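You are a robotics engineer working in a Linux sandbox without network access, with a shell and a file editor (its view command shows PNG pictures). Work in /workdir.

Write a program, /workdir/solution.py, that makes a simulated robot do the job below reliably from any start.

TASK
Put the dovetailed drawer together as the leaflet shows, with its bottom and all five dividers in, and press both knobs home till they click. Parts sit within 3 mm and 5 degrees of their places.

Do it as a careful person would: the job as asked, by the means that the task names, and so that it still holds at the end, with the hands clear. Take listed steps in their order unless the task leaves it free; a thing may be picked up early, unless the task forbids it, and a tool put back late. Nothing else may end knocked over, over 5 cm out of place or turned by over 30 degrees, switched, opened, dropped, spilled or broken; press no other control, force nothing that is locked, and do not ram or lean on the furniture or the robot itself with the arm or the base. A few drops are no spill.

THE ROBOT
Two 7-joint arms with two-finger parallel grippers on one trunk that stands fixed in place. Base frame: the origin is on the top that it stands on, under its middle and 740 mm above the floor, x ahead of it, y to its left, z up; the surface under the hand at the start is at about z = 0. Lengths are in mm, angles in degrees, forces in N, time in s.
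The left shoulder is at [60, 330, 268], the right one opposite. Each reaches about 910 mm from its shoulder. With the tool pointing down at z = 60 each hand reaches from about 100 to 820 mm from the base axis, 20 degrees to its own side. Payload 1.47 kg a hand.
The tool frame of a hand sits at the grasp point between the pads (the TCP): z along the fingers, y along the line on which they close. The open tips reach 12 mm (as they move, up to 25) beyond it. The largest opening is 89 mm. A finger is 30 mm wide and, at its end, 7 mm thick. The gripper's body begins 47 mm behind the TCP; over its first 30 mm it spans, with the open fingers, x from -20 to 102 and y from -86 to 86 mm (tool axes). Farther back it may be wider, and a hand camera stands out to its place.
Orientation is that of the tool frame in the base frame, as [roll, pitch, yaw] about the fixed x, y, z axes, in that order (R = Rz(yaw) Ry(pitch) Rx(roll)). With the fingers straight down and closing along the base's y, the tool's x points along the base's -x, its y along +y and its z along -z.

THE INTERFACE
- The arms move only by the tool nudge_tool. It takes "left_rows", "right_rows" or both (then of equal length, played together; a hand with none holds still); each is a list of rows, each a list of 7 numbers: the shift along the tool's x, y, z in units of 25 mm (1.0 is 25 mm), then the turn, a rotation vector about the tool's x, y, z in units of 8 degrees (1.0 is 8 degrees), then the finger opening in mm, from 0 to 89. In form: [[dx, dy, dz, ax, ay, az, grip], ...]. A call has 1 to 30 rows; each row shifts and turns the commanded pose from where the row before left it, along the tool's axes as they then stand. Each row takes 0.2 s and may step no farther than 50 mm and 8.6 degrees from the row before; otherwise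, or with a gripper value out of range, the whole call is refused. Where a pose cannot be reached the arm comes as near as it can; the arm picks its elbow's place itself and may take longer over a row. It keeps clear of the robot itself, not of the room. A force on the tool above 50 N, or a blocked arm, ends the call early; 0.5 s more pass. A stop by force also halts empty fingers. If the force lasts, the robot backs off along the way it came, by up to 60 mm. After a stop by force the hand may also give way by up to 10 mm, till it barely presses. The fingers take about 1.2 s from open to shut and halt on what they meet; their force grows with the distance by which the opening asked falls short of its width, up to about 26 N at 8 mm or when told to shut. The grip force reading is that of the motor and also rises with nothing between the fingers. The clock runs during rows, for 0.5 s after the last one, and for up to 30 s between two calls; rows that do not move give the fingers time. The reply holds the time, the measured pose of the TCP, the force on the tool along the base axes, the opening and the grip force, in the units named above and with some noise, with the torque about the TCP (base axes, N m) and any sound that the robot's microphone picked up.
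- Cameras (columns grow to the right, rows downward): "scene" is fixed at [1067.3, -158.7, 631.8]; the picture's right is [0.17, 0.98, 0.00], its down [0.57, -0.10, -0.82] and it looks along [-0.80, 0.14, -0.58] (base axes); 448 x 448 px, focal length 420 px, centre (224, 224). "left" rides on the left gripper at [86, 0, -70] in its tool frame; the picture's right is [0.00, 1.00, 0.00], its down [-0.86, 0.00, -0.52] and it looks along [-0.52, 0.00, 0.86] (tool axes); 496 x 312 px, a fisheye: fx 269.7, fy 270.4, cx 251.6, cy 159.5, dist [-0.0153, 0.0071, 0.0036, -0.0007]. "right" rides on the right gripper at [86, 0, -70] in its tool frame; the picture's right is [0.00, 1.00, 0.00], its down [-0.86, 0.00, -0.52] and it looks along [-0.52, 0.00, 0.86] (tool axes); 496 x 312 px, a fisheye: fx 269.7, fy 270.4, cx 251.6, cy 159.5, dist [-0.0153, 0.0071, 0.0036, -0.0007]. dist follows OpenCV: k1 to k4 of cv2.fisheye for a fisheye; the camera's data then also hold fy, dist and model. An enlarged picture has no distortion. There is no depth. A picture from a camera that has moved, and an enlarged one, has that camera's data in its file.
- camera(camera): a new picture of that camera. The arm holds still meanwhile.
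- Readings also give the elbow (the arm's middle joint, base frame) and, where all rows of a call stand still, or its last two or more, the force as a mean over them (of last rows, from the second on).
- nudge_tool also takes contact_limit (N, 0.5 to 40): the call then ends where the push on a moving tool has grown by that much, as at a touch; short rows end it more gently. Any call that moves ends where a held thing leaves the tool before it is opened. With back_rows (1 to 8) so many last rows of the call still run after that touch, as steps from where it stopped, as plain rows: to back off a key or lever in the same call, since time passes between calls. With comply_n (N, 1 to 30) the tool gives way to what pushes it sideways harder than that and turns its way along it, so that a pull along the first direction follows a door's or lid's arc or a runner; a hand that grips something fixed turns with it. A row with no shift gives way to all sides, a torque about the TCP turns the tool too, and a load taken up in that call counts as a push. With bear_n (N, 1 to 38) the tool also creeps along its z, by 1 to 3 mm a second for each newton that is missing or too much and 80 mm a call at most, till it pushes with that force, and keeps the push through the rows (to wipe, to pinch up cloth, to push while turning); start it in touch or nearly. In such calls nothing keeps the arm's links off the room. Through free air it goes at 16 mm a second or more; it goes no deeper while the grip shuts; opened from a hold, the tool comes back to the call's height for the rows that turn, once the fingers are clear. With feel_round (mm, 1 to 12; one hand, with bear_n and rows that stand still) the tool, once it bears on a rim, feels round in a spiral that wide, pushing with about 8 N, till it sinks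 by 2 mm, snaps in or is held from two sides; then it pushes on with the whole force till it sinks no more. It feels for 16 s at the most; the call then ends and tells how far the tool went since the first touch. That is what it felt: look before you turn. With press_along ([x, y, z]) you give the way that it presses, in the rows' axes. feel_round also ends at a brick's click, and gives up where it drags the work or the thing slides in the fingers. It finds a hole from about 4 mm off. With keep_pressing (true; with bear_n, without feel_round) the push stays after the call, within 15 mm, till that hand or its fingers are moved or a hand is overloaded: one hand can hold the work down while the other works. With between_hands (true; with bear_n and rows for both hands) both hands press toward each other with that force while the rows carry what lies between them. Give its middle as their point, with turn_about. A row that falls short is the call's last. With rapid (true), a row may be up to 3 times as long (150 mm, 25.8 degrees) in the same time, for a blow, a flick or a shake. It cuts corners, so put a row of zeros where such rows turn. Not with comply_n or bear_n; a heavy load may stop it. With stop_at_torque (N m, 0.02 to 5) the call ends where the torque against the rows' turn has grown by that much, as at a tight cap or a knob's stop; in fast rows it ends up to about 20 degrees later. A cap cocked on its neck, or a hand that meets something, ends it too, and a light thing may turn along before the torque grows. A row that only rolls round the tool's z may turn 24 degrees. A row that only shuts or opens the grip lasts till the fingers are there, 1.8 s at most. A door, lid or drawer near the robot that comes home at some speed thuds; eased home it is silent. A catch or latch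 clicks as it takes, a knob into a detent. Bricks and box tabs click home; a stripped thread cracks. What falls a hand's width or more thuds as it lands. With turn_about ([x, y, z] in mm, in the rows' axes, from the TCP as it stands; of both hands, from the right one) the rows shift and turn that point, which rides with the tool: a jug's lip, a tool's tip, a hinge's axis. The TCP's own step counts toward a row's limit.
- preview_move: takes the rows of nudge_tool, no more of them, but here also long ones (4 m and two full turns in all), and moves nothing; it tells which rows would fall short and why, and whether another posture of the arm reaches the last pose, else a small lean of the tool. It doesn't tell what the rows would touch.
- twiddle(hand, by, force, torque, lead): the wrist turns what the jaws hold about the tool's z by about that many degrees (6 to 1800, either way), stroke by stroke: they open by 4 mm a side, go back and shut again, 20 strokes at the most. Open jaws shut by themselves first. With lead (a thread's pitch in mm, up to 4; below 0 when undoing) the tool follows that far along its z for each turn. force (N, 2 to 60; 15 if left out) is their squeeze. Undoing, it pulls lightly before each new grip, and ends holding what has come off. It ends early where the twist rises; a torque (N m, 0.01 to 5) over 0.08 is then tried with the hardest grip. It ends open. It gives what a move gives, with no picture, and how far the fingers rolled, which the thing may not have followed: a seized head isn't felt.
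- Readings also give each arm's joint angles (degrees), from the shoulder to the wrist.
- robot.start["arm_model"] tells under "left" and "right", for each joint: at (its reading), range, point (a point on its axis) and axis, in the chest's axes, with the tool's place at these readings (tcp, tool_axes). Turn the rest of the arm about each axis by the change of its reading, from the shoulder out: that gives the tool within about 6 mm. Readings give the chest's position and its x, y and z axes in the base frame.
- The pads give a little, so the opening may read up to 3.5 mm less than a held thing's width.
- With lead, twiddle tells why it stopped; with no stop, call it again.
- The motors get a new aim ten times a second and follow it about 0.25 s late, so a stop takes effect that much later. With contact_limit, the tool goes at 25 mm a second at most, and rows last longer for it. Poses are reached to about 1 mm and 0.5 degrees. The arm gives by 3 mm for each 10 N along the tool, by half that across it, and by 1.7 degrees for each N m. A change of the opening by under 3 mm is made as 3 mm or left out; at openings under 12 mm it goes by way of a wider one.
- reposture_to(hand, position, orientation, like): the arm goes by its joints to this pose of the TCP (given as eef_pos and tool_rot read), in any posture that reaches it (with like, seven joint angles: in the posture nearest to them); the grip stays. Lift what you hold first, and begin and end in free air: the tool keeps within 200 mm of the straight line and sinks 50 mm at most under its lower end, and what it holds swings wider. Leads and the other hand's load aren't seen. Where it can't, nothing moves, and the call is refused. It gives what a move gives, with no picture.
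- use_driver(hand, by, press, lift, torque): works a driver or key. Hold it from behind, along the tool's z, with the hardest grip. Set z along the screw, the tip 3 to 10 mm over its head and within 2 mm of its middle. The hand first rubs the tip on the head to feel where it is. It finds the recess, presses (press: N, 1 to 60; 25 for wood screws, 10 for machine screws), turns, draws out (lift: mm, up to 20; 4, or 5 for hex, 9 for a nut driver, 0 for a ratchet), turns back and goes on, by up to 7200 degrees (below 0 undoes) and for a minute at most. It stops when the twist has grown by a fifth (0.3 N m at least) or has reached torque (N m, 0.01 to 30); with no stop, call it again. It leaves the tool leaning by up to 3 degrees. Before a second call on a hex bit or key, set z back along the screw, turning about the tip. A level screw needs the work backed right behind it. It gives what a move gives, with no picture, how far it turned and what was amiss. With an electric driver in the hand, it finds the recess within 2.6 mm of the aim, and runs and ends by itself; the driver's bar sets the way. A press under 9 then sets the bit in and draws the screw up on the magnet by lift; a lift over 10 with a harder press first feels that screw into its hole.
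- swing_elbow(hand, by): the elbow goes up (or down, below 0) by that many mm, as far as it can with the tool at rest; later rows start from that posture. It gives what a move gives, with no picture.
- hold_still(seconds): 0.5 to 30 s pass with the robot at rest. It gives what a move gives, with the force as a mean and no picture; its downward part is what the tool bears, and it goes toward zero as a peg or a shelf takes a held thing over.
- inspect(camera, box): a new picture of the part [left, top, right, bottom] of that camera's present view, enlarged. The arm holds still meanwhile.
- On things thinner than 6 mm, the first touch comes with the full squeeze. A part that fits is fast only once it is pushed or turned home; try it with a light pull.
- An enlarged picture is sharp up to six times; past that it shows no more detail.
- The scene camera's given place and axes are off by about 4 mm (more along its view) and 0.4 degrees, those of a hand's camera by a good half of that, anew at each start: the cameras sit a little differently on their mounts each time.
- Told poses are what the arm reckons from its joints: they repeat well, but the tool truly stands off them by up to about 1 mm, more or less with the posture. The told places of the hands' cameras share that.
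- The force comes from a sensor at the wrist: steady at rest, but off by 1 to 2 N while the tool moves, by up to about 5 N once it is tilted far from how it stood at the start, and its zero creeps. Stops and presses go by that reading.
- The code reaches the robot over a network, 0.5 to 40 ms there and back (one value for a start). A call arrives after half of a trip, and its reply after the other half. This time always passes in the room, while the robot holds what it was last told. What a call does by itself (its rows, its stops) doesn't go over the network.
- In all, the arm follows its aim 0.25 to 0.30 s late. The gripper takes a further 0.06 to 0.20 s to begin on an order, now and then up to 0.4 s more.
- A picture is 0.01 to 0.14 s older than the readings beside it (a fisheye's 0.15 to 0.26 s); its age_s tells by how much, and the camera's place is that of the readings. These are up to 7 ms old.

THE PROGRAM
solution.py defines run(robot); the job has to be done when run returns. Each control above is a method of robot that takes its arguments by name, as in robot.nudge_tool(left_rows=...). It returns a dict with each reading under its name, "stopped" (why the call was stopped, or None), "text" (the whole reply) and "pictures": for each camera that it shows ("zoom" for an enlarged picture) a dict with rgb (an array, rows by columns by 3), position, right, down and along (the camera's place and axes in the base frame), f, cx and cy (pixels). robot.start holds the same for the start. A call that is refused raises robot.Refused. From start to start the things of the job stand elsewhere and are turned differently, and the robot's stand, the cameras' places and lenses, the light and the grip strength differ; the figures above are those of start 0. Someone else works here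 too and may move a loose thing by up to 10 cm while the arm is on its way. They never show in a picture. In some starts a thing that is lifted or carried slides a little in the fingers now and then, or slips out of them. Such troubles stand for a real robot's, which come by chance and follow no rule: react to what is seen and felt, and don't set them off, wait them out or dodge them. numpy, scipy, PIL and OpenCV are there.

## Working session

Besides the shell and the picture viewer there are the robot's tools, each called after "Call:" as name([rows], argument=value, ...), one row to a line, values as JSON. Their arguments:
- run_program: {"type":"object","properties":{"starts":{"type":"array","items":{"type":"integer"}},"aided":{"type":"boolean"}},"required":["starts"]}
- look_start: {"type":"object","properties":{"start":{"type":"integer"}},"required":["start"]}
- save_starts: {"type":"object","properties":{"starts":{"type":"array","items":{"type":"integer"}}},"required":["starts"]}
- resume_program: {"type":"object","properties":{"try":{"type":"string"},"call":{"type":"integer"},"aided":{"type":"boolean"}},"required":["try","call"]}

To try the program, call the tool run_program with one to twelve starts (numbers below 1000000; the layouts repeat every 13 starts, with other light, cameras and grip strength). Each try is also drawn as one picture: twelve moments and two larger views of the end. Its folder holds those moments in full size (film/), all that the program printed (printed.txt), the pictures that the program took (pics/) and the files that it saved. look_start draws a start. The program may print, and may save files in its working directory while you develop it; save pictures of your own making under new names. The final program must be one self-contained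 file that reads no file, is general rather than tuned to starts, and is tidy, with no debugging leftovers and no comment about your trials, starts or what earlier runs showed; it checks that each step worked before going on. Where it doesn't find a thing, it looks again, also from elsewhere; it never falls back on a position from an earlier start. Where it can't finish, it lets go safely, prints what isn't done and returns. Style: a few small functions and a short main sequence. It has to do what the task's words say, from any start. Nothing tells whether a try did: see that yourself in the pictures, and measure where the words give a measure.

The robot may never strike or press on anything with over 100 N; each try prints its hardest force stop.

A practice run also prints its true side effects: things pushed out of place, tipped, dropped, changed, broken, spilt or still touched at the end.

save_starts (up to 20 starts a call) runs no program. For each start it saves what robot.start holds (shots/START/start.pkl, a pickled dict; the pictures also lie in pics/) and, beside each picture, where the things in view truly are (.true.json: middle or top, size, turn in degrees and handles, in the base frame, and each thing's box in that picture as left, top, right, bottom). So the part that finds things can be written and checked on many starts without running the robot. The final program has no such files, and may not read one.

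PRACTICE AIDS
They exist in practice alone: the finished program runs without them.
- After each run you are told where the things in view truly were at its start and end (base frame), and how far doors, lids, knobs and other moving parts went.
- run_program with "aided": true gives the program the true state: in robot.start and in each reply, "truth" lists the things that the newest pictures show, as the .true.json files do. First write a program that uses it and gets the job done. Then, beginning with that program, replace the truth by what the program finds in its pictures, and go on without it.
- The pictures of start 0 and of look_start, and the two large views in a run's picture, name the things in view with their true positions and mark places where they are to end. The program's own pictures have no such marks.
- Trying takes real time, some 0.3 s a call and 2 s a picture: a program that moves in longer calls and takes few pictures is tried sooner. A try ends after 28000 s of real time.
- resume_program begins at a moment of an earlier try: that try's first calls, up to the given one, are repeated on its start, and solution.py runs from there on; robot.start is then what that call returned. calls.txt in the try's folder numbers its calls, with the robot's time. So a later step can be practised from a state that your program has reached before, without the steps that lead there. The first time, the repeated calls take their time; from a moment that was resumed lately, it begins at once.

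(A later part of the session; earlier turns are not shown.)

```bash
cd /workdir; cat src/a_geom.py src/b_parts.py src/c_vision.py
```

```text
from collections import namedtuple
from contextlib import contextmanager
from itertools import product

import cv2
import numpy as np
from scipy import ndimage
from scipy.sparse.csgraph import dijkstra
from scipy.spatial.transform import Rotation

inv = np.linalg.inv
norm = np.linalg.norm


class Trouble(Exception):
    """A step did not work."""


# ---------------------------------------------------------------- poses (4 x 4, mm and degrees)

def pose(x=0.0, y=0.0, z=0.0, rx=0.0, ry=0.0, rz=0.0):
    T = np.eye(4)
    T[:3, :3] = Rotation.from_euler("xyz", [rx, ry, rz], degrees=True).as_matrix()
    T[:3, 3] = x, y, z
    return T


def apply(T, points):
    return np.asarray(points, float) @ T[:3, :3].T + T[:3, 3]


def raised(T, height):
    return pose(z=height) @ T


def turn_of(R):
    return Rotation.from_matrix(R).as_rotvec()


def yaw_of(T):
    return np.degrees(np.arctan2(T[1, 0], T[0, 0]))


def angles_of(T):
    pitch = np.degrees(np.arctan2(-T[2, 0], np.hypot(T[0, 0], T[1, 0])))
    rest = inv(pose(ry=pitch, rz=yaw_of(T))) @ T
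    return [float(angle) for angle in (np.degrees(np.arctan2(rest[2, 1], rest[1, 1])), pitch, yaw_of(T))]


def gap(A, B):
    """Distance and angle between two poses."""
    return norm(A[:3, 3] - B[:3, 3]), np.degrees(norm(turn_of(A[:3, :3].T @ B[:3, :3])))


def between(A, B, step, turn):
    """Poses from A (left out) to B, no farther apart than step and turn."""
    distance, angle = gap(A, B)
    n, spin = max(1, int(np.ceil(max(distance / step, angle / turn)))), turn_of(A[:3, :3].T @ B[:3, :3])
    poses = np.linspace(A, B, n + 1)
    poses[:, :3, :3] = A[:3, :3] @ Rotation.from_rotvec(np.linspace(0 * spin, spin, n + 1)).as_matrix()
    return list(poses[1:])


DOWN = pose(ry=180)  # the tool pointing down, its camera looking along x


# ---------------------------------------------------------------- the parts
# A board has x along it, y through it and z up, from the middle of its lower edge.

class Body:
    """A rigid thing: edges to see it by, boxes that it fills, and its pose on a parent body."""

    def __init__(self, name, size=None, edges=(), boxes=(), local=None, parent=None):
        self.name, self.size, self.parent = name, size, parent
        self.local = np.eye(4) if local is None else local
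        self.pivot = np.eye(4)  # its pose in the axes in which it is likely to shift and turn
        self.middle = np.array([0, 0, size[2] / 2 if size else 0])
        self.boxes = np.reshape(boxes, (-1, 2, 3)).astype(float)
        self.points, self.tangents = np.zeros((0, 3)), np.zeros((0, 3))
        for a, b in np.array(edges, float):
            n = int(norm(b - a) / (5 if norm(b - a) > 20 else 1.7))
            self.points = np.vstack([self.points, a + (np.arange(n)[:, None] + 1) / (n + 1) * (b - a)])
            self.tangents = np.vstack([self.tangents, np.tile((b - a) / norm(b - a), (n, 1))])

    def world(self, fixed=()):
        T = fixed[self] if self in fixed else self.local
        return T if self.parent is None else self.parent.world(fixed) @ T

    def attach(self, parent):
        """Ride on another body from now on, without moving."""
        self.local = self.world() if parent is None else inv(parent.world()) @ self.world()
        self.parent = parent

    def rides(self, other):
        return self is other or self.parent is not None and self.parent.rides(other)

    def holds(self, points, margin):
        """Whether one of these points (base frame) lies in the body."""
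        local = apply(inv(self.world()), points)
        return ((local > self.boxes[0, 0] - margin) & (local < self.boxes[0, 1] + margin)).all(1).any()

    def corners(self):
        return np.array(list(product(*self.boxes[0].T)))

    def outline(self, eye):
        return self.points, self.tangents


class Knob(Body):
    """A turned knob: x along its axis toward the peg, from the middle of the head's band."""

    PROFILE = np.array([(-7.5, 4), (-6.3, 8.5), (-3.6, 12.4), (3.4, 12.4), (9.6, 7.1), (12, 7), (15.2, 8.4), (17.5, 8.4),
                        (17.5, 4.85), (27.5, 4.85), (29.5, 3.6)])
    LYING = pose(z=12.9, ry=15.5)

    def __init__(self):
        super().__init__("knob", (59, 25, 25), boxes=[((-5, -8, -8), (4, 8, 8)), ((4, -3, -3), (29, 3, 3))])
        self.pivot, self.middle, self.pressed = self.LYING, np.zeros(3), False
        self.points = np.repeat([(-4.0, 0, 0), (12, 0, 0), (27, 0, 0)], 7, axis=0)

    def outline(self, eye):
        """The silhouette as it appears from the eye: of its cones and rims, the points whose rays only graze it."""
        ring = lambda x, r, angle: np.stack(np.broadcast_arrays(x, r * np.cos(angle), r * np.sin(angle)), -1).reshape(-1, 3)
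        a, b = self.PROFILE[:-1], self.PROFILE[1:]
        along, radius = np.vstack([a + s * (b - a) for s in (0.2, 0.5, 0.8)]).T
        dx, dr = np.tile((b - a) / norm(b - a, axis=1)[:, None], (3, 1)).T
        lean = (radius * dx + dr * (eye[0] - along)) / (np.hypot(*eye[1:]) * dx + 1e-9)
        angle = np.arctan2(eye[2], eye[1]) + np.outer([1, -1], np.arccos(np.clip(lean, -1, 1)))
        around = np.linspace(0, 2 * np.pi, 36, endpoint=False)[:, None]
        points = np.vstack([ring(along, radius, angle), ring(*self.PROFILE.T, around)])
        tangents = np.vstack([ring(dx, dr, angle), ring(0, np.ones(len(self.PROFILE)), around + np.pi / 2)])
        rays = points[:, None] + np.arange(-35, 35, 0.5)[:, None] * ((points - eye) / norm(points - eye, axis=1)[:, None])[:, None]
        depth = np.interp(rays[..., 0], *self.PROFILE.T, left=0, right=0) - norm(rays[..., 1:], axis=2)
        keep = depth.max(1) < 0.06
        return points[keep], tangents[keep]


def loop(points):
    return list(zip(points, points[1:] + points[:1]))


def loft(*levels):
    """The edges of a solid that passes through these (z, outline) levels."""
    rings = [[(x, y, z) for x, y in outline] for z, outline in levels]
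    return [edge for ring in rings for edge in loop(ring)] + [edge for a, b in zip(rings, rings[1:]) for edge in zip(a, b)]


def oblong(x, y):
    return [(-x, y), (x, y), (x, -y), (-x, -y)]


def tail(shoulder, end, neck, width):
    return [(shoulder, -neck / 2), (end, -width / 2), (end, width / 2), (shoulder, neck / 2)]


def notch(middle, face, mouth, root, depth):
    """A cut into a face, going toward +x."""
    floor = face - np.sign(face) * depth
    return [(middle - mouth / 2, face), (middle - root / 2, floor), (middle + root / 2, floor), (middle + mouth / 2, face)]


def make_front():
    sockets = notch(-SIDE_X, 9, 8, 11.8, 8.2) + notch(SIDE_X, 9, 8, 11.8, 8.2)
    outline = [(-116, 9)] + sockets + [(116, 9), (116, -9), (-116, -9)]
    holes = [edge for x in (-HOLE_X, HOLE_X) for edge in
             loop([(x + 5.4 * np.cos(a), -9, HOLE_Z + 5.4 * np.sin(a)) for a in np.arange(8) * np.pi / 4])]
    return Body("front", (232, 18, 62), loft((0, outline), (62, outline)) + holes, [((-116, -9, 0), (116, 9, 62))])


def make_side(name, inner):
    """The tail points to -x; inner is the sign of y on the face with the slots and the groove."""
    y, root = 7 * inner, inner
    cuts = sum((notch(s - SIDE_Y, y, 5.6, 5.6, 3.3) for s in LONG_Y), []) + notch(BACK_Y - SIDE_Y, y, 7.5, 10.3, 6.2)
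    outline, full = [(-68, y)] + cuts + [(76, y), (76, -y), (-68, -y)], tail(-68, -76, 7.6, 11.5)
    groove = [(76, y, 7.1), (76, root, 7.1), (76, root, 12.8), (76, y, 12.8), (-68, y, 12.8), (-68, y, 7.1)]
    edges = loft((0, outline), (62, outline)) + loop(groove) + loft((0, tail(-68, -74, 4.6, 7.6)), (8, full), (62, full))
    return Body(name, (152, 14, 62), edges, [((-68, -7, 0), (76, 7, 62)), ((-75.5, -4.5, 5), (-67, 4.5, 62))])


def make_back():
    edges = loft((0, oblong(89.5, 4.7)), (1.3, oblong(90.8, 6)), (48.7, oblong(90.8, 6)), (50, oblong(89.5, 4.7)))
    for s in (-1, 1):
        thin, full = tail(90.8 * s, 94.5 * s, 4, 5.6), tail(90.8 * s, 96.5 * s, 7, 9.8)
        edges += loft((0, thin), (5, full), (45, full), (50, thin))
    return Body("back", (193, 12, 50), edges, [((-90.8, -6, 1), (90.8, 6, 49)), ((-96.5, -4.3, 5), (96.5, 4.3, 45))])


def make_sheet(name, length, height, bevels, slots=(), slot_z=0):
    """A 5 mm board with bevels at its lower and upper edge, and 20 mm slots that open at slot_z."""
    x, (low, high) = length / 2, bevels
    levels = {0: low, low: 0, height - high: 0, height: high}
    edges = loft(*[(z, oblong(x - inset, 2.5 - inset)) for z, inset in levels.items()])
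    for wall in [s + d for s in slots for d in (-2.85, 2.85)]:
        edges += loop([(wall, -2.5, slot_z), (wall, 2.5, slot_z), (wall, 2.5, 20), (wall, -2.5, 20)])
    return Body(name, (length, 5, height), edges, [((-x, -2.5, low / 2), (x, 2.5, height - high / 2))])


def make_rack():
    """The rack, with y toward its far end, and the sheets that stand in it: the bottom, then the dividers."""
    rack = Body("rack", (92, 216, 26), boxes=[((-46, -108, 0), (46, 108, 26))])
    sheets = [make_sheet("bottom", 193, 143, (1.1, 1.1))]
    sheets += [make_sheet("long divider", 188, 40, (1.1, 0), SHORT_X, 40) for _ in LONG_Y]
    sheets += [make_sheet("short divider", 117, 40, (1.1, 0), np.subtract(LONG_Y, np.mean(LONG_Y)), 0) for _ in SHORT_X]
    for k, sheet in enumerate(sheets):
        sheet.parent, sheet.local = rack, pose(0, 90 - 36 * k, 12)
    return rack, sheets


# The drawer has x along its front, y to the rear and z up, from the foot of the front's inner face.
SIDE_X, SIDE_Y, BACK_Y, HOLE_X, HOLE_Z = 98, 68, 124, 48, 35
LONG_Y, SHORT_X = (39.3, 78.7), (-45.5, 0, 45.5)


# ---------------------------------------------------------------- seeing

def camera_pose(picture):
    T = pose(*picture["position"])
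    T[:3, :3] = Rotation.from_matrix(np.transpose([picture[k] for k in ("right", "down", "along")])).as_matrix()
    return T


class View:
    """A picture, with the camera that took it and the poses that the hands had."""

    def __init__(self, picture, camera, hands):
        self.picture, self.camera, self.hands = picture, camera, hands
        r, g, b = np.log(cv2.GaussianBlur(picture["rgb"].astype(np.float32), (0, 0), 0.7) + 25).transpose(2, 0, 1)
        self.tones = np.dstack([(r + 2 * g + b) / 4, 1.3 * (r - b)])

    def prepare(self, bodies, balls):
        """Make a wide view fit for searching: note the table's colour and mask the robot's own body."""
        r, _, b = np.log(cv2.GaussianBlur(self.picture["rgb"].astype(np.float32), (0, 0), 0.8) + 8).transpose(2, 0, 1)
        self.redness, own = r - b, self.covered(bodies, 3).astype(np.uint8)
        for centre, radius in balls:
            seen = apply(self.frame(), centre)
            if seen[2] > radius:
                size = self.picture["f"] * np.arcsin(radius / norm(seen))
                cv2.circle(own, self.project([centre])[0].astype(int).tolist(), int(size), 1, -1)
        self.own = own > 0
        counts, edges = np.histogram(self.redness[~self.own], 50, (-0.55, -0.05))
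        self.camera.table_tones.append(edges[np.argmax(ndimage.gaussian_filter1d(counts, 3, mode="constant"))])
        return self

    def warmth(self):
        """How much redder than the table top each pixel is; NaN where the robot itself is in the way."""
        return np.where(self.own, np.nan, self.redness - np.median(self.camera.table_tones))

    def covered(self, bodies, margin):
        """The pixels that the boxes of these bodies cover, grown by a margin (mm)."""
        mask, corners = np.zeros(self.tones.shape[:2], np.uint8), np.indices((2, 2, 2)).reshape(3, -1).T
        for body in bodies:
            for low, high in body.boxes + np.array([[-margin], [margin]]):
                long = np.arange(3) == np.argmax(high - low)
                for k in range(6):
                    piece = low + np.where(long, (corners + k) / 6, corners) * (high - low)
                    if apply(self.frame(body), piece)[:, 2].min() > 5:
                        cv2.fillConvexPoly(mask, cv2.convexHull(np.rint(self.project(piece, body)).astype(np.int32)), 1)
        return mask > 0

    def frame(self, body=None):
        """From the body's axes, or the base's, to the camera's."""
        T = inv(self.camera.world(self.hands))
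        return T if body is None else T @ body.world(self.hands)

    def project(self, points, body=None):
        p, (x, y, z) = self.picture, apply(self.frame(body), points).T
        if p.get("model") == "fisheye":
            radius = np.hypot(x, y) + 1e-9
            angle = np.arctan2(radius, z)
            scale = angle * np.polyval([*p["dist"][::-1], 1], np.minimum(angle, 1.3) ** 2) / radius
        else:
            scale = 1 / np.maximum(z, 1e-3)
        return np.stack([p["f"] * x * scale + p["cx"] - 0.5, p.get("fy", p["f"]) * y * scale + p["cy"] - 0.5], -1)

    def inside(self, pixels, margin=2):
        return ((pixels > margin) & (pixels < np.array(self.tones.shape[1::-1]) - 1 - margin)).all(-1)

    def hidden(self, points, bodies):
        """Which points (base frame) lie behind a box of these bodies."""
        eye, behind = self.camera.world(self.hands)[:3, 3], np.zeros(len(points), bool)
        for body in bodies:
            T = inv(body.world(self.hands))
            start = apply(T, eye)
            ray = apply(T, points) - start + 1e-9
            for low, high in body.boxes:
                t = (np.array([low + 0.3, high - 0.3])[:, None] - start) / ray
                behind |= np.maximum(t.min(0).max(1), 0) < np.minimum(t.max(0).min(1), 1)
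        return behind


def sample(image, pixels, border=cv2.BORDER_REPLICATE):
    return cv2.remap(image, pixels.astype(np.float32), None, cv2.INTER_LINEAR, borderMode=border)


class Trace:
    """The visible edge points of one body in one view, and the contrast found across each of them."""

    OFFSETS = np.linspace(-1, 1, 61)

    def __init__(self, view, body, bodies, reach):
        self.view, self.body = view, body
        eye = inv(view.frame(body))[:3, 3]
        points, tangents = body.outline(eye)
        pixels = view.project(points, body)
        along = view.project(points + tangents, body) - pixels
        per_mm = view.picture["f"] / norm(points - eye, axis=1)
        thinned = 0.03 + 0.5 * (np.arange(len(points)) * 0.618 % 1) ** 2  # an edge that is seen end on keeps few points
        keep = view.inside(pixels, 4) & (norm(along, axis=1) > thinned * per_mm)
        keep[keep] = ~view.hidden(apply(body.world(view.hands), points[keep]), bodies)
        self.points, self.pixels, self.per_mm = points[keep], pixels[keep], per_mm[keep]
        self.along = along[keep] / norm(along[keep], axis=1)[:, None]
        self.across = self.along[:, ::-1] * (1, -1)
        self.span = np.maximum(reach * self.per_mm, 2.5)

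    def contrast(self):
        line = self.pixels[:, None] + (self.span[:, None] * self.OFFSETS)[..., None] * self.across[:, None]
        step = (np.maximum(self.span / 30, 0.7)[:, None] * self.across)[:, None]
        change = sum(sample(self.view.tones, line + side + step) - sample(self.view.tones, line + side - step)
                     for side in (self.along[:, None], -self.along[:, None]))
        return norm(change, axis=2) * self.view.inside(line)

    def shift(self):
        """How far the points now lie from where they were traced, in spans."""
        return ((self.view.project(self.points, self.body) - self.pixels) * self.across).sum(1) / self.span


def vote(contrast, slopes, start):
    """The step of the unknowns that lays the most points on edges, by a random search."""
    moving = slopes.any(1)
    if not moving.any():
        return 0
    rng, rows, slopes = np.random.default_rng(0), np.arange(moving.sum()), slopes[moving]
    worth = np.pad(contrast[moving] / (contrast[moving] + 0.25), ((0, 0), (1, 1)))
    best = np.zeros(len(start))
    for spread in (1.5, 1, 1, 0.3):
        shape = (700, len(start))
        steps = best + rng.normal(size=shape) * spread * 0.1 ** rng.integers(0, 3, shape)
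        steps[0] = best
        cells = np.clip(np.rint(steps @ slopes.T * 30).astype(int) + 31, 0, 62)
        best = steps[np.argmax(worth[rows, cells].mean(1) - 0.004 * ((steps + start) ** 2).sum(1))]
    return best


def settle(contrast, slopes, start, span, per_mm):
    """The step of the unknowns that best lays the points on the nearest strong edges."""
    peak = np.argmax(contrast[:, 1:-1] * (contrast[:, 1:-1] >= np.maximum(contrast[:, 2:], contrast[:, :-2]))
                     * np.exp(-Trace.OFFSETS[1:-1] ** 2 * 1.5), 1) + 1
    strength, found = contrast[np.arange(len(peak)), peak], Trace.OFFSETS[peak] * span
    slopes, step = slopes * span[:, None], np.zeros(len(start))
    noise = np.hypot(0.5, 0.15 * per_mm)
    for width in (4, 2, 1.5, 1.5):
        weight = strength ** 2 / (strength ** 2 + 0.02) / (1 + ((found - slopes @ step) / noise / width) ** 2) ** 2
        pull = slopes.T * weight / noise ** 2 / 4
        step = np.linalg.solve(pull @ slopes + np.eye(len(start)), pull @ found - start)
    return step, (strength > 0.1) & (abs(found - slopes @ step) < 2 * noise)


def fit(views, bodies, free, search=0, shown=None):
    """Shift the free bodies till the edges of the shown ones lie on the pictures' edges.

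    free gives for each body how unsure its six coordinates are; search is how far (mm) to look first.
    Returns for each shown body which of its visible edge points were found.
    """
    shown = shown or [b for b in bodies if any(b.rides(f) for f in free) and len(b.points)]
    origin = {b: b.local for b in free}
    unsure = np.array(list(free.values()), float)

    def place(x):
        moves = unsure.copy()
        moves[unsure > 0] *= x
        for body, move in zip(free, moves):
            body.local = origin[body] @ inv(body.pivot) @ pose(*move) @ body.pivot

    x = np.zeros((unsure > 0).sum())
    for reach in ([search, search, search / 3] if search else []) + [2, 1.2, 0.8]:
        traces = [t for t in (Trace(v, b, bodies, reach) for v in views for b in shown) if len(t.points)]
        if not traces:
            return {b: np.zeros(0, bool) for b in shown}
        contrast, slopes = np.vstack([t.contrast() for t in traces]), []
        for nudge in 0.05 * np.eye(len(x)):
            place(x + nudge)
            slopes.append(np.hstack([t.shift() for t in traces]) / 0.05)
        if reach > 2:
            for mine in (np.nonzero(unsure)[0] == k for k in range(len(free))):
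                x[mine] += vote(contrast, np.transpose(slopes)[:, mine], x[mine])
        else:
            step, found = settle(contrast, np.transpose(slopes), x, np.hstack([t.span for t in traces]),
                                 np.hstack([t.per_mm for t in traces]))
            x = x + step
        place(x)
    owner = np.hstack([[shown.index(t.body)] * len(t.points) for t in traces])
    return {b: found[owner == i] for i, b in enumerate(shown)}


def share(found):
    return found.sum() / max(len(found), 20)


def weight(found):
    """The evidence for a fit: the edge points found against those missed."""
    return (found - 0.45).sum()


def untwist(views, bodies, part):
    """Find a part that has turned far between the fingers."""
    best, start = (0.7, part.local), part.local
    for angle in (7, -7, 14, -14, 21, -21, 28, -28, 35, -35, 42, -42):
        part.local = start @ inv(part.pivot) @ pose(ry=angle) @ part.pivot
        best = max(best, (share(fit(views, bodies, {part: (3, 1, 3, 0.3, 3, 0.3)}, 8)[part]), part.local), key=lambda b: b[0])
    part.local = best[1]


def refit(views, bodies, free, search, held=None, keys=()):
    """Fit, and search farther where a key body is seen badly. Returns the share of each body's edges that was found."""
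    before, found = [b.local for b in free], fit(views, bodies, free, search)
    poor = [b for b in found if b in (keys or free) and len(found[b]) > 20 and share(found[b]) < 0.7]
    if poor:
        first = [b.local for b in free]
        for body, local in zip(free, before):
            body.local = local
        if held in poor:
            untwist(views, bodies, held)
        fit(views, bodies, {b: np.multiply(free[b], 3 if any(p.rides(b) for p in poor) else 1) for b in free}, 12)
        second = fit(views, bodies, free, 3)
        if sum(map(weight, second.values())) > sum(map(weight, found.values())) + 10:
            found = second
        else:
            for body, local in zip(free, first):
                body.local = local
    return {b: share(found[b]) for b in found}
```

```bash
cd /workdir; cat src/d_chain.py src/e_arm.py src/f_ground.py
```

```text
# ---------------------------------------------------------------- the arms

class Chain:
    """Kinematics of one arm; angles in degrees, any number of postures at once."""

    def __init__(self, model, chest):
        self.range = np.array(model["range"])
        self.zero = np.array(model["at"])
        self.axis = np.array(model["axis"]) / norm(model["axis"], axis=1)[:, None]
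        self.point = np.array(model["point"]) + chest
        self.tool = pose(*(model["tcp"] + chest))
        self.tool[:3, :3] = Rotation.from_matrix(np.transpose(model["tool_axes"])).as_matrix()
        M = self.links(np.zeros((1, 7)))[0]
        self.axis = np.einsum("jab,jb->ja", M[:7, :3, :3], self.axis)
        self.point = np.einsum("jab,jb->ja", M[:7, :3, :3], self.point) + M[:7, :3, 3]
        self.tool, self.zero = M[7], np.zeros(7)

    def links(self, q):
        """How each of the seven links has moved from the zero posture, then the tool's pose."""
        a = np.radians(q - self.zero)[..., None, None]
        K = np.cross(np.eye(3), self.axis[:, None, :])
        S = np.tile(np.eye(4), (len(q), 8, 1, 1))
        S[:, :7, :3, :3] += np.sin(a) * K + (1 - np.cos(a)) * (K @ K)
        S[:, :7, :3, 3] = self.point - np.einsum("njab,jb->nja", S[:, :7, :3, :3], self.point)
        S[:, 7] = self.tool
        for j in range(1, 8):
            S[:, j] = S[:, j - 1] @ S[:, j]
        return S

    def solve(self, T, q, steps=40):
        """Postures near q that put the tool at T, and which of them do."""
        for _ in range(steps):
            M = self.links(q)
            tcp = M[:, 7]
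            miss = np.hstack([(T[..., :3, 3] - tcp[:, :3, 3]) / 300,
                              turn_of(T[..., :3, :3] @ tcp[:, :3, :3].transpose(0, 2, 1))])
            size = norm(miss, axis=1)
            axis = np.einsum("njab,jb->nja", M[:, :7, :3, :3], self.axis)
            point = np.einsum("njab,jb->nja", M[:, :7, :3, :3], self.point) + M[:, :7, :3, 3]
            J = np.concatenate([np.cross(axis, tcp[:, None, :3, 3] - point) / 300, axis], axis=2)
            ease = np.radians(np.clip(q, self.range[:, 0] + 12, self.range[:, 1] - 12) - q) * 0.3
            want = miss * np.minimum(1, 0.4 / (size + 1e-9))[:, None] - np.einsum("nja,nj->na", J, ease)
            gain = np.linalg.solve(J.transpose(0, 2, 1) @ J + 2e-4 * np.eye(6), want[..., None])
            q = np.clip(q + np.degrees((J @ gain)[..., 0] + ease), *self.range.T)
        return q, size < 2e-3

    def seeds(self, T):
        """A spread of elbow-up postures that face T."""
        d = T[:3, 3] - 200 * T[:3, 2] - self.point[0]
        facing = np.degrees(np.arctan2(d[1], d[0])) * self.axis[0, 2]
        return np.array([[facing - swing, -20, swing, 130, roll, 70, wrist] for swing in (-90, -40, 0, 40, 90)
                         for roll in (-70, 0, 70) for wrist in (-120, 0, 120)], float)

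    def strain(self, q):
        """How awkward postures are: near a stop, wrist straight or bent backward, or elbow swung far out."""
        margin = np.minimum(q - self.range[:, 0], self.range[:, 1] - q)
        stops = 4 * np.maximum(0, 1 - margin / 20) ** 2 + np.maximum(0, 5 - margin) ** 2
        return (stops.sum(1) + np.clip(1 - q[:, 5] / 25, 0, 1) ** 2 * 4
                + (q[:, 2] / 90) ** 2 + (q[:, 4] / 150) ** 2 + (np.maximum(0, abs(q[:, 1]) - 50) / 40) ** 2)


def tip_reach(opening):
    """How far the fingertips reach beyond the TCP."""
    return np.interp(opening, (25, 40, 60, 89), (25, 24.1, 20.8, 12.4))


def hand_shape(opening):
    """Balls (x, y, z, radius) and boxes that cover a hand, in its tool frame."""
    y, tip, knuckle = opening / 2, tip_reach(opening), np.interp(opening, (0, 36, 89), (44, 60, 79))
    balls = [(0, 0, -70, 24), (86, 0, -70, 24), (55, 0, -95, 24), (-55, 0, -110, 24)]
    boxes = [((-22, -52, -150), (22, 52, -47))]
    for s in (-1, 1):
        balls += [(x, s * (y + out), tip - z, r) for x in (-10, 0, 10) for out, z, r in ((3.5, 4, 4), (6, 16, 7), (6, 29, 7))]
        balls += [(0, s * (y + 12), tip - 46, 14), (0, s * (y + 26), tip - 63, 14), (0, s * knuckle, -43 - y ** 2 / 73, 12)]
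        balls += [(-9, s * 39, -60, 15), (9, s * 39, -60, 15), (0, s * 30, -75, 24), (0, s * 15, -105, 42)]
        boxes += [np.sort([(-17, s * (y - 1.5), tip + 2), (17, s * (y + 10), tip - 42)], 0),
                  np.sort([(-12, s * y, tip - 4), (12, s * (y + 17), -50)], 0)]
    return np.array(balls), np.array(boxes)


def spacing(a, b):
    """All distances between two stacks of point sets."""
    return np.sqrt(abs((a ** 2).sum(2)[:, :, None] - 2 * a @ b.transpose(0, 2, 1) + (b ** 2).sum(2)[:, None]))


AWAY = pose(120, 0, 40)  # a step out of the narrow places between the shoulders
ASIDE = "aside"  # stands for the posture of an arm that will make way


class Arm:
    """One arm with its hand and camera: its readings, its moves and what they would run into."""

    def __init__(self, cell, name):
        start = cell.robot.start
        self.cell, self.name, self.hand = cell, name, Body(name)
        self.held, self.watching, self.clicked = None, False, False
        self.home, self.homes, self.refused = None, [], []
        self.chain = Chain(start["arm_model"][name], np.array(start["chest position"]))
        self.read(start)
        self.aim, self.grip = self.hand.local, min(89, self.opening)
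        self.mount = inv(self.hand.local) @ camera_pose(start["pictures"][name])
        self.camera = Body("camera", local=self.mount, parent=self.hand)
        self.camera.table_tones = []
        self.witness = Body("witness", parent=self.camera)  # the camera as it stands for the other arm's reckoning
        _, shoulder, upper, elbow, _, wrist, flange = self.chain.point
        inward, bend = np.array([0, -np.sign(shoulder[1]), 0]), flange - (0, 0, 97)
        foot, neck, forearm = shoulder * (1, 1, 0) + (9, 0, 0), shoulder + (0, 0, 110), wrist - (0, 0, 262)
        tubes = [(0, foot + (0, 0, 20), foot + (0, 0, 50), 74, 2), (0, foot + (0, 0, 95), foot, 66, 1),
                 (0, shoulder * (1, 1, 0.53), shoulder - (0, 0, 70), 56, 2), (0, shoulder - 18 * inward, shoulder, 56, 1),
                 (1, shoulder + 73 * inward, neck + 73 * inward, 54, 3), (1, neck, upper - (0, 0, 60), 52, 3),
                 (2, elbow + 20 * inward, elbow - 62 * inward, 55, 2),
                 (3, (elbow + forearm) / 2 - 64 * inward, forearm - 64 * inward, 53, 2), (3, forearm, wrist - (0, 0, 90), 50, 4),
                 (4, wrist - (0, 0, 70) - 45 * inward, wrist - 55 * inward, 47, 2),
                 (5, wrist + 15 * inward, bend - (0, 0, 10), 48, 2), (5, bend + (0, 0, 45), flange, 48, 2)]
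        self.link = np.array([link for link, _, _, _, n in tubes for _ in range(n)])
        self.tubes = np.array([(*p, r) for _, a, b, r, n in tubes for p in np.linspace(a, b, n)])

    def read(self, reply):
        get = lambda key: np.array(reply[f"{self.name}_{key}"])
        self.hand.local = pose(*get("eef_pos"), *get("tool_rot"))
        self.q, self.opening = get("joint angles"), float(get("opening"))
        self.force, self.torque = get("ft_force"), 1000 * get("ft_torque")
        self.hand.boxes = hand_shape(self.opening)[1]

    @property
    def other(self):
        return next(arm for arm in self.cell.arms if arm is not self)

    def balls(self, q, opening, load=None):
        """Centres and radii of balls that cover the arm in each posture, with the part that it carries."""
        hand = hand_shape(opening)[0]
        if load is not None:
            hand = np.vstack([hand, np.insert(apply(load.local, load.points[::7]), 3, 3, axis=1)])
        balls = np.vstack([self.tubes, hand])
        M = self.chain.links(q)[:, np.r_[self.link, [7] * len(hand)]]
        return np.einsum("nbij,bj->nbi", M[..., :3, :3], balls[:, :3]) + M[..., :3, 3], balls[:, 3]

    def clashes(self, q, opening, load=None, bodies=None, other_q=None, margin=8, swung=True):
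        """How badly each posture runs into known things, the robot itself and the unknown. A swing needs more room."""
        centres, radii = self.balls(q, opening, load)
        link = np.r_[self.link, [7] * (len(radii) - len(self.link))]
        folded = (spacing(centres[:, link > 3], centres[:, link < 2]) - radii[link < 2] - radii[link > 3, None]).min((1, 2))
        centres, radii = centres[:, link > 1], radii[link > 1]
        room = np.full(centres.shape[:2], 1e3)
        for body in self.cell.bodies if bodies is None else bodies:
            if body.rides(self.hand) or body is self.other.hand:
                continue
            local = apply(inv(body.world()), centres)
            for low, high in body.boxes:
                out = np.maximum(low - local, local - high)
                room = np.minimum(room, norm(np.maximum(out, 0), axis=2) + np.minimum(out.max(2), 0) - radii)
        postures = self.other.homes if other_q is ASIDE else np.array([self.other.q if other_q is None else other_q])
        theirs, sizes = self.other.balls(postures, self.other.opening)
        n = len(self.tubes) if other_q is ASIDE else None
        sizes[3:] += 9
        apart = np.max([(spacing(centres, balls[None, :n]) - sizes[:n] - radii[:, None]).min((1, 2)) for balls in theirs], 0)
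        own = np.min([folded - 5, apart - 5, (norm(centres[..., :2], axis=2) - radii).min(1) - 20], 0)
        cramped = np.maximum(30 * swung - own, 0) ** 2 / 4 ** swung + np.clip(20 - own, 0, 20) ** 2 / 25
        bumped = sum(50 * (norm(centres - place, axis=2) - radii < 40).any(1) for place in self.cell.bumps)
        return np.array([(np.maximum(margin - room, 0) ** 2 / 25 + np.maximum(2 - room, 0) ** 2).sum(1),
                         np.minimum(cramped, 120 + cramped / 20),  # the robot itself refuses what is truly too near
                         self.cell.ground.risk(centres, radii + margin - 8) + bumped])

    def clash(self, q, opening, **scene):
        return self.clashes(q, opening, **scene).sum(0)

    def lowness(self, q):
        """The cost of coming down to where a loose thing may have been moved."""
        centres, radii = self.balls(q, self.opening, self.held)
        return np.clip(120 - (centres[..., 2] - radii)[:, len(self.tubes):].min(1), 0, 60) / 3

    def plan(self, poses, opening, **scene):
        """The cost and the postures of the best way to lead the tool through these poses, to one that it can swing to."""
        q, ok = self.chain.solve(poses[0], np.vstack([self.chain.seeds(poses[0]), self.q]))
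        q, path, worst, best = q[ok], [], 0, (1e4, None)
        legs = [[poses[0]] + [T for A, B in zip(poses, poses[1:]) for T in between(A, B, 50, 15)]]
        for leg in legs + [between(poses[-1], AWAY @ poses[-1], 50, 15)] * (len(poses) > 1) if ok.any() else ():
            for T in leg:
                q, ok = self.chain.solve(T, q, 6)
                failed = 1e4 * ~ok + sum(35 * (abs(q - bad).max(1) < 20) for bad in self.refused[-5:])
                worst = np.maximum(worst, failed + self.chain.strain(q) + self.clash(q, opening, swung=False, **scene))
                path.append(q)
            cost = np.maximum(worst, self.clash(q, opening, **scene))
            k = np.argmin(cost + abs(q - self.q).max(1) / 400)
            if best[1] is None or cost[k] < best[0] - 5:
                best = cost[k], np.array(path)[:, k]
            if best[0] < worst.min() + 5:
                break
        return best

    def stations(self, ends, rng):
        """The two end postures, and a cloud of others about them, above them and toward the resting postures."""
        tools = self.chain.links(ends)[:, 7]
        lifted = [self.chain.solve(pose(x, 0, z) @ tools, ends, 15)[0] for x, z in product((0, 120), (100, 250))]
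        anchors = np.vstack([ends, ends, ends, *lifted, self.homes])
        a, b = anchors[rng.integers(len(anchors), size=(2, 400))]
        cloud = a + (b - a) * rng.uniform(size=(400, 1)) + rng.normal(size=(400, 7)) * rng.uniform(0, 30, (400, 1))
        return np.vstack([anchors[4:], np.clip(cloud, *self.chain.range.T)])

    def route(self, goal, attempt=0):
        """Postures to pass through, straight in the joints, to come to the goal clear of everything; or None."""
        ends = np.array([self.q, goal])
        clashes = lambda q: np.vstack([self.clashes(q, self.opening, self.held, margin=30), self.lowness(q)])
        allowed = clashes(ends)

        def excess(q):
            nearness = np.maximum(1 - spacing(q[None], ends[None]) / 40, 0)
            return np.maximum(clashes(q) - (allowed[:, None] * nearness).max(2), 0).sum(0)

        along = lambda a, b: excess(np.linspace(a, b, int(norm(b - a) / 5) + 3)).max()
        if not attempt and along(*ends) < 1:
            return ends
        nodes = self.stations(ends, np.random.default_rng(attempt))
        price = (excess(nodes) + self.chain.strain(nodes) / 2) * (np.arange(len(nodes)) > 1)
        weights, checked, best = (spacing(nodes[None], nodes[None])[0] / 100) ** 2 + 0.6 + price, {}, (np.inf, None)
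        weights[0, 1] += 50 * attempt
        for _ in range(120):
            before, legs = dijkstra(weights, indices=0, return_predecessors=True)[1], [(1, 1)]
            while legs[0][0]:
                legs.insert(0, (before[legs[0][0]], legs[0][0]))
            fresh = [leg for leg in legs[:-1] if leg not in checked]
            for leg in fresh:
                checked[leg] = along(*nodes[list(leg)])
                weights[leg] += checked[leg]
            best = min(best, (sum(checked[leg] for leg in legs[:-1]), nodes[[a for a, _ in legs]]), key=lambda entry: entry[0])
            if not fresh or best[0] < 1:
                break
        return best[1] if best[0] < 40 else None

    def swing(self, goal):
        """Go by the joints to a posture; where the robot refuses a leg, try another route. Returns whether it got there."""
        self.watching, away = False, self.chain.solve(AWAY @ self.aim, self.q[None], 10)[0][0]
        if np.subtract(*self.clash(np.array([self.q, away]), self.opening, bodies=[])) > 15:
            self.move(AWAY @ self.aim)
        for attempt in range(3):
            way, leg = self.route(goal, attempt), 30 if attempt else 70
            if way is not None and all(self.take_posture(q) for a, b in zip(way, way[1:])
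                                       for q in np.linspace(a, b, int(abs(b - a).max() // leg) + 2)[1:]):
                return True
        self.refused.append(goal)
        return False

    def reposture(self, q):
        """Returns the robot's reply, or None if it refuses."""
        T = self.chain.links(q[None])[0, 7]
        try:
            reply = self.cell.call("reposture_to", hand=self.name, position=T[:3, 3].tolist(),
                                   orientation=angles_of(T), like=q.tolist())
        except self.cell.robot.Refused:
            return None
        self.aim = self.hand.local if reply["stopped"] else T
        self.check_hold()
        return reply

    def take_posture(self, q):
        """Swing one leg. A hand that meets something goes back, and the place is avoided from then on."""
        before, reply = self.q, self.reposture(q)
        if reply and ("force" in str(reply["stopped"]) or norm(self.force) > 15):
            self.cell.bumps += [self.hand.local[:3, 3], self.camera.world()[:3, 3]]
            self.reposture(before)
            self.cell.choose_homes()
            raise Trouble(f"the {self.name} hand has met something")
        return bool(reply) and not reply["stopped"]

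    def move(self, *poses, step=30, turn=6, grip=None, wait=0, **options):
        """Lead the tool straight through these poses. Returns False if a touch ended the move."""
        self.grip = self.grip if grip is None else grip
        path = [self.aim] + [T for A, B in zip((self.aim, *poses), poses) for T in between(A, B, step, turn)]
        path += path[-1:] * wait
        shifts = [inv(A) @ B for A, B in zip(path, path[1:])]
        rows = [[*(S[:3, 3] / 25).tolist(), *(np.degrees(turn_of(S[:3, :3])) / 8).tolist(), self.grip] for S in shifts]
        for first in range(0, len(rows), 30):
            reply = self.cell.call("nudge_tool", **{f"{self.name}_rows": rows[first:first + 30]}, **options)
            goal = path[min(first + 30, len(rows))]
            self.clicked |= any(sound in str(reply.get("heard")) for sound in ("snap", "click"))
            if "contact_limit" in options and "out of reach" in reply["text"]:
                self.refused.append(self.q)
            stopped = reply["stopped"] or gap(goal, self.hand.local)[0] > 12
            self.aim = self.hand.local if stopped or "bear_n" in options else goal
            self.check_hold()
            if stopped:
                return False
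        return True

    def check_hold(self):
        if self.held and self.opening < 1.5:
            part, self.held = self.held, None
            part.attach(None)
            raise Trouble(f"the {part.name} has slipped out of the {self.name} hand")

    def steer(self, T, point=(0, 0, 0), along=(0, 0, 1)):
        """Go to a pose, till a point of the tool is on the line through its place. Returns the offset of the aim."""
        offset = np.zeros(3)
        for tolerance in (0.4, 0.5, 0.6, 0.7, 0.8, 0.8):
            self.move(pose(*offset) @ T, step=15, turn=3)
            miss = apply(T, point) - apply(self.hand.local, point)
            if norm(np.cross(miss, along)) < tolerance:
                break
            offset = np.clip(offset + 0.5 * miss, -1.5, 1.5)
        return self.aim @ inv(T)

    def look(self, *spots, camera=None):
        """Views from the hand's camera: the whole picture, and an enlarged one for each (point, width) in it."""
        def view(picture):
            hands = {self.hand: camera_pose(picture) @ inv(self.mount), self.other.hand: self.other.hand.local}
            return View(picture, camera or self.camera, hands)

        self.cell.call("hold_still", seconds=0.5)
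        views = [view(self.cell.robot.camera(camera=self.name)["pictures"][self.name])]
        whole, frame = views[0], np.array(views[0].tones.shape[1::-1])
        for point, width in (spot for spot in spots if whole.inside(whole.project([spot[0]]), -20)[0]):
            half = np.clip(width / 2 * whole.picture["f"] / norm(apply(whole.frame(), point)), 40, frame[1] / 2)
            middle = np.clip(whole.project([point])[0], half, frame - half)
            box = [*(middle - half).tolist(), *(middle + half).tolist()]
            views.append(view(self.cell.robot.inspect(camera=self.name, box=box)["pictures"]["zoom"]))
        return views

    def scan(self):
        """A wide view to search in."""
        balls = [ball for arm in self.cell.arms for ball in zip(arm.balls(arm.q[None], 0)[0][0], arm.tubes[:, 3].clip(0, 56) - 5)]
        return self.look()[0].prepare([self.cell.stand, self.hand, self.other.hand], balls)


# ---------------------------------------------------------------- the table and what stands on it

class Ground:
    """How high things may stand over each spot: a place is empty if the table or the floor shows through it."""

    CELL, TALL = 10, 280
    CORNER = np.array([-300, -800, 0])
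    SPOTS = np.stack(np.meshgrid(np.arange(-300, 900, 10), np.arange(-800, 800, 10), 0, indexing="ij"), -1)[:, :, 0]

    def __init__(self, room, views=(), known=()):
        self.height = np.full(self.SPOTS.shape[:2], float(self.TALL))
        top, floor = np.zeros((2, *self.height.shape))
        beside = self.under(known, 18)
        for view in views:
            warmth, behind = view.warmth(), view.covered(known, 7)
            clear, known_clear = (ndimage.binary_opening((warmth < 0.11) | mask, iterations=2) for mask in (False, behind))
            for z in (0, 15, 30, 45, 60, 80, 100, 130, 160, 200, 240):
                empty = self.lookup(view, clear + 0.4 * known_clear, z) > np.where(beside, 0.2, 0.7)
                self.height[empty & (self.height > z)] = z
            top += self.lookup(view, (abs(warmth) < 0.15) | behind, 0)
            floor += self.lookup(view, warmth < -0.28, 0)
        self.table = (top > 0.5) & (floor < 0.5)
        solid = np.arange(0, 420, self.CELL) < self.height[..., None]
        self.field = self.CELL * (ndimage.distance_transform_edt(~solid) - 0.5
                                  - np.minimum(ndimage.distance_transform_edt(solid), 3))
        patches = ndimage.label(ndimage.binary_opening(self.table, iterations=2))[0]
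        largest = 1 + np.argmax(np.bincount(patches.ravel(), minlength=2)[1:])
        around = self.SPOTS[ndimage.binary_dilation(patches == largest, iterations=7)]
        outline = cv2.convexHull(((np.vstack([room, around]) - self.CORNER)[:, 1::-1] / self.CELL).astype(np.int32))
        inside = cv2.fillConvexPoly(np.zeros(top.shape, np.uint8), outline, 1) | (floor > 0.5)
        self.walls = self.CELL * (ndimage.distance_transform_edt(inside) - ndimage.distance_transform_edt(1 - inside))

    def under(self, bodies, margin):
        """The spots that lie under these bodies, or no more than the margin beside them."""
        mask = np.zeros(self.height.shape, bool)
        for body in bodies:
            local = apply(inv(body.world()), self.SPOTS + body.world()[:3, 3] * (0, 0, 1))[..., :2]
            for low, high in body.boxes:
                mask |= ((local > low[:2] - margin) & (local < high[:2] + margin)).all(-1)
        return mask

    def lookup(self, view, image, z):
        pixels = view.project((self.SPOTS + (0, 0, z)).reshape(-1, 3)).reshape(*self.height.shape, 2)
        return sample(image.astype(np.float32), pixels, cv2.BORDER_CONSTANT)

    def at(self, grid, points):
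        cells = np.moveaxis((points - self.CORNER) / self.CELL, -1, 0)[:grid.ndim]
        return ndimage.map_coordinates(grid.astype(float, copy=False), cells, order=1, mode="nearest")

    def risk(self, centres, radii):
        """The cost of balls that reach into places not seen to be empty, or to where a wall may be."""
        depth = radii - np.minimum(self.at(self.field, centres), self.at(self.walls, centres))
        return (np.maximum(depth, 0) ** 2 / 150 + (centres[..., 2] > 150) * np.maximum(depth - 20, 0) ** 2 / 20).sum(-1)
```

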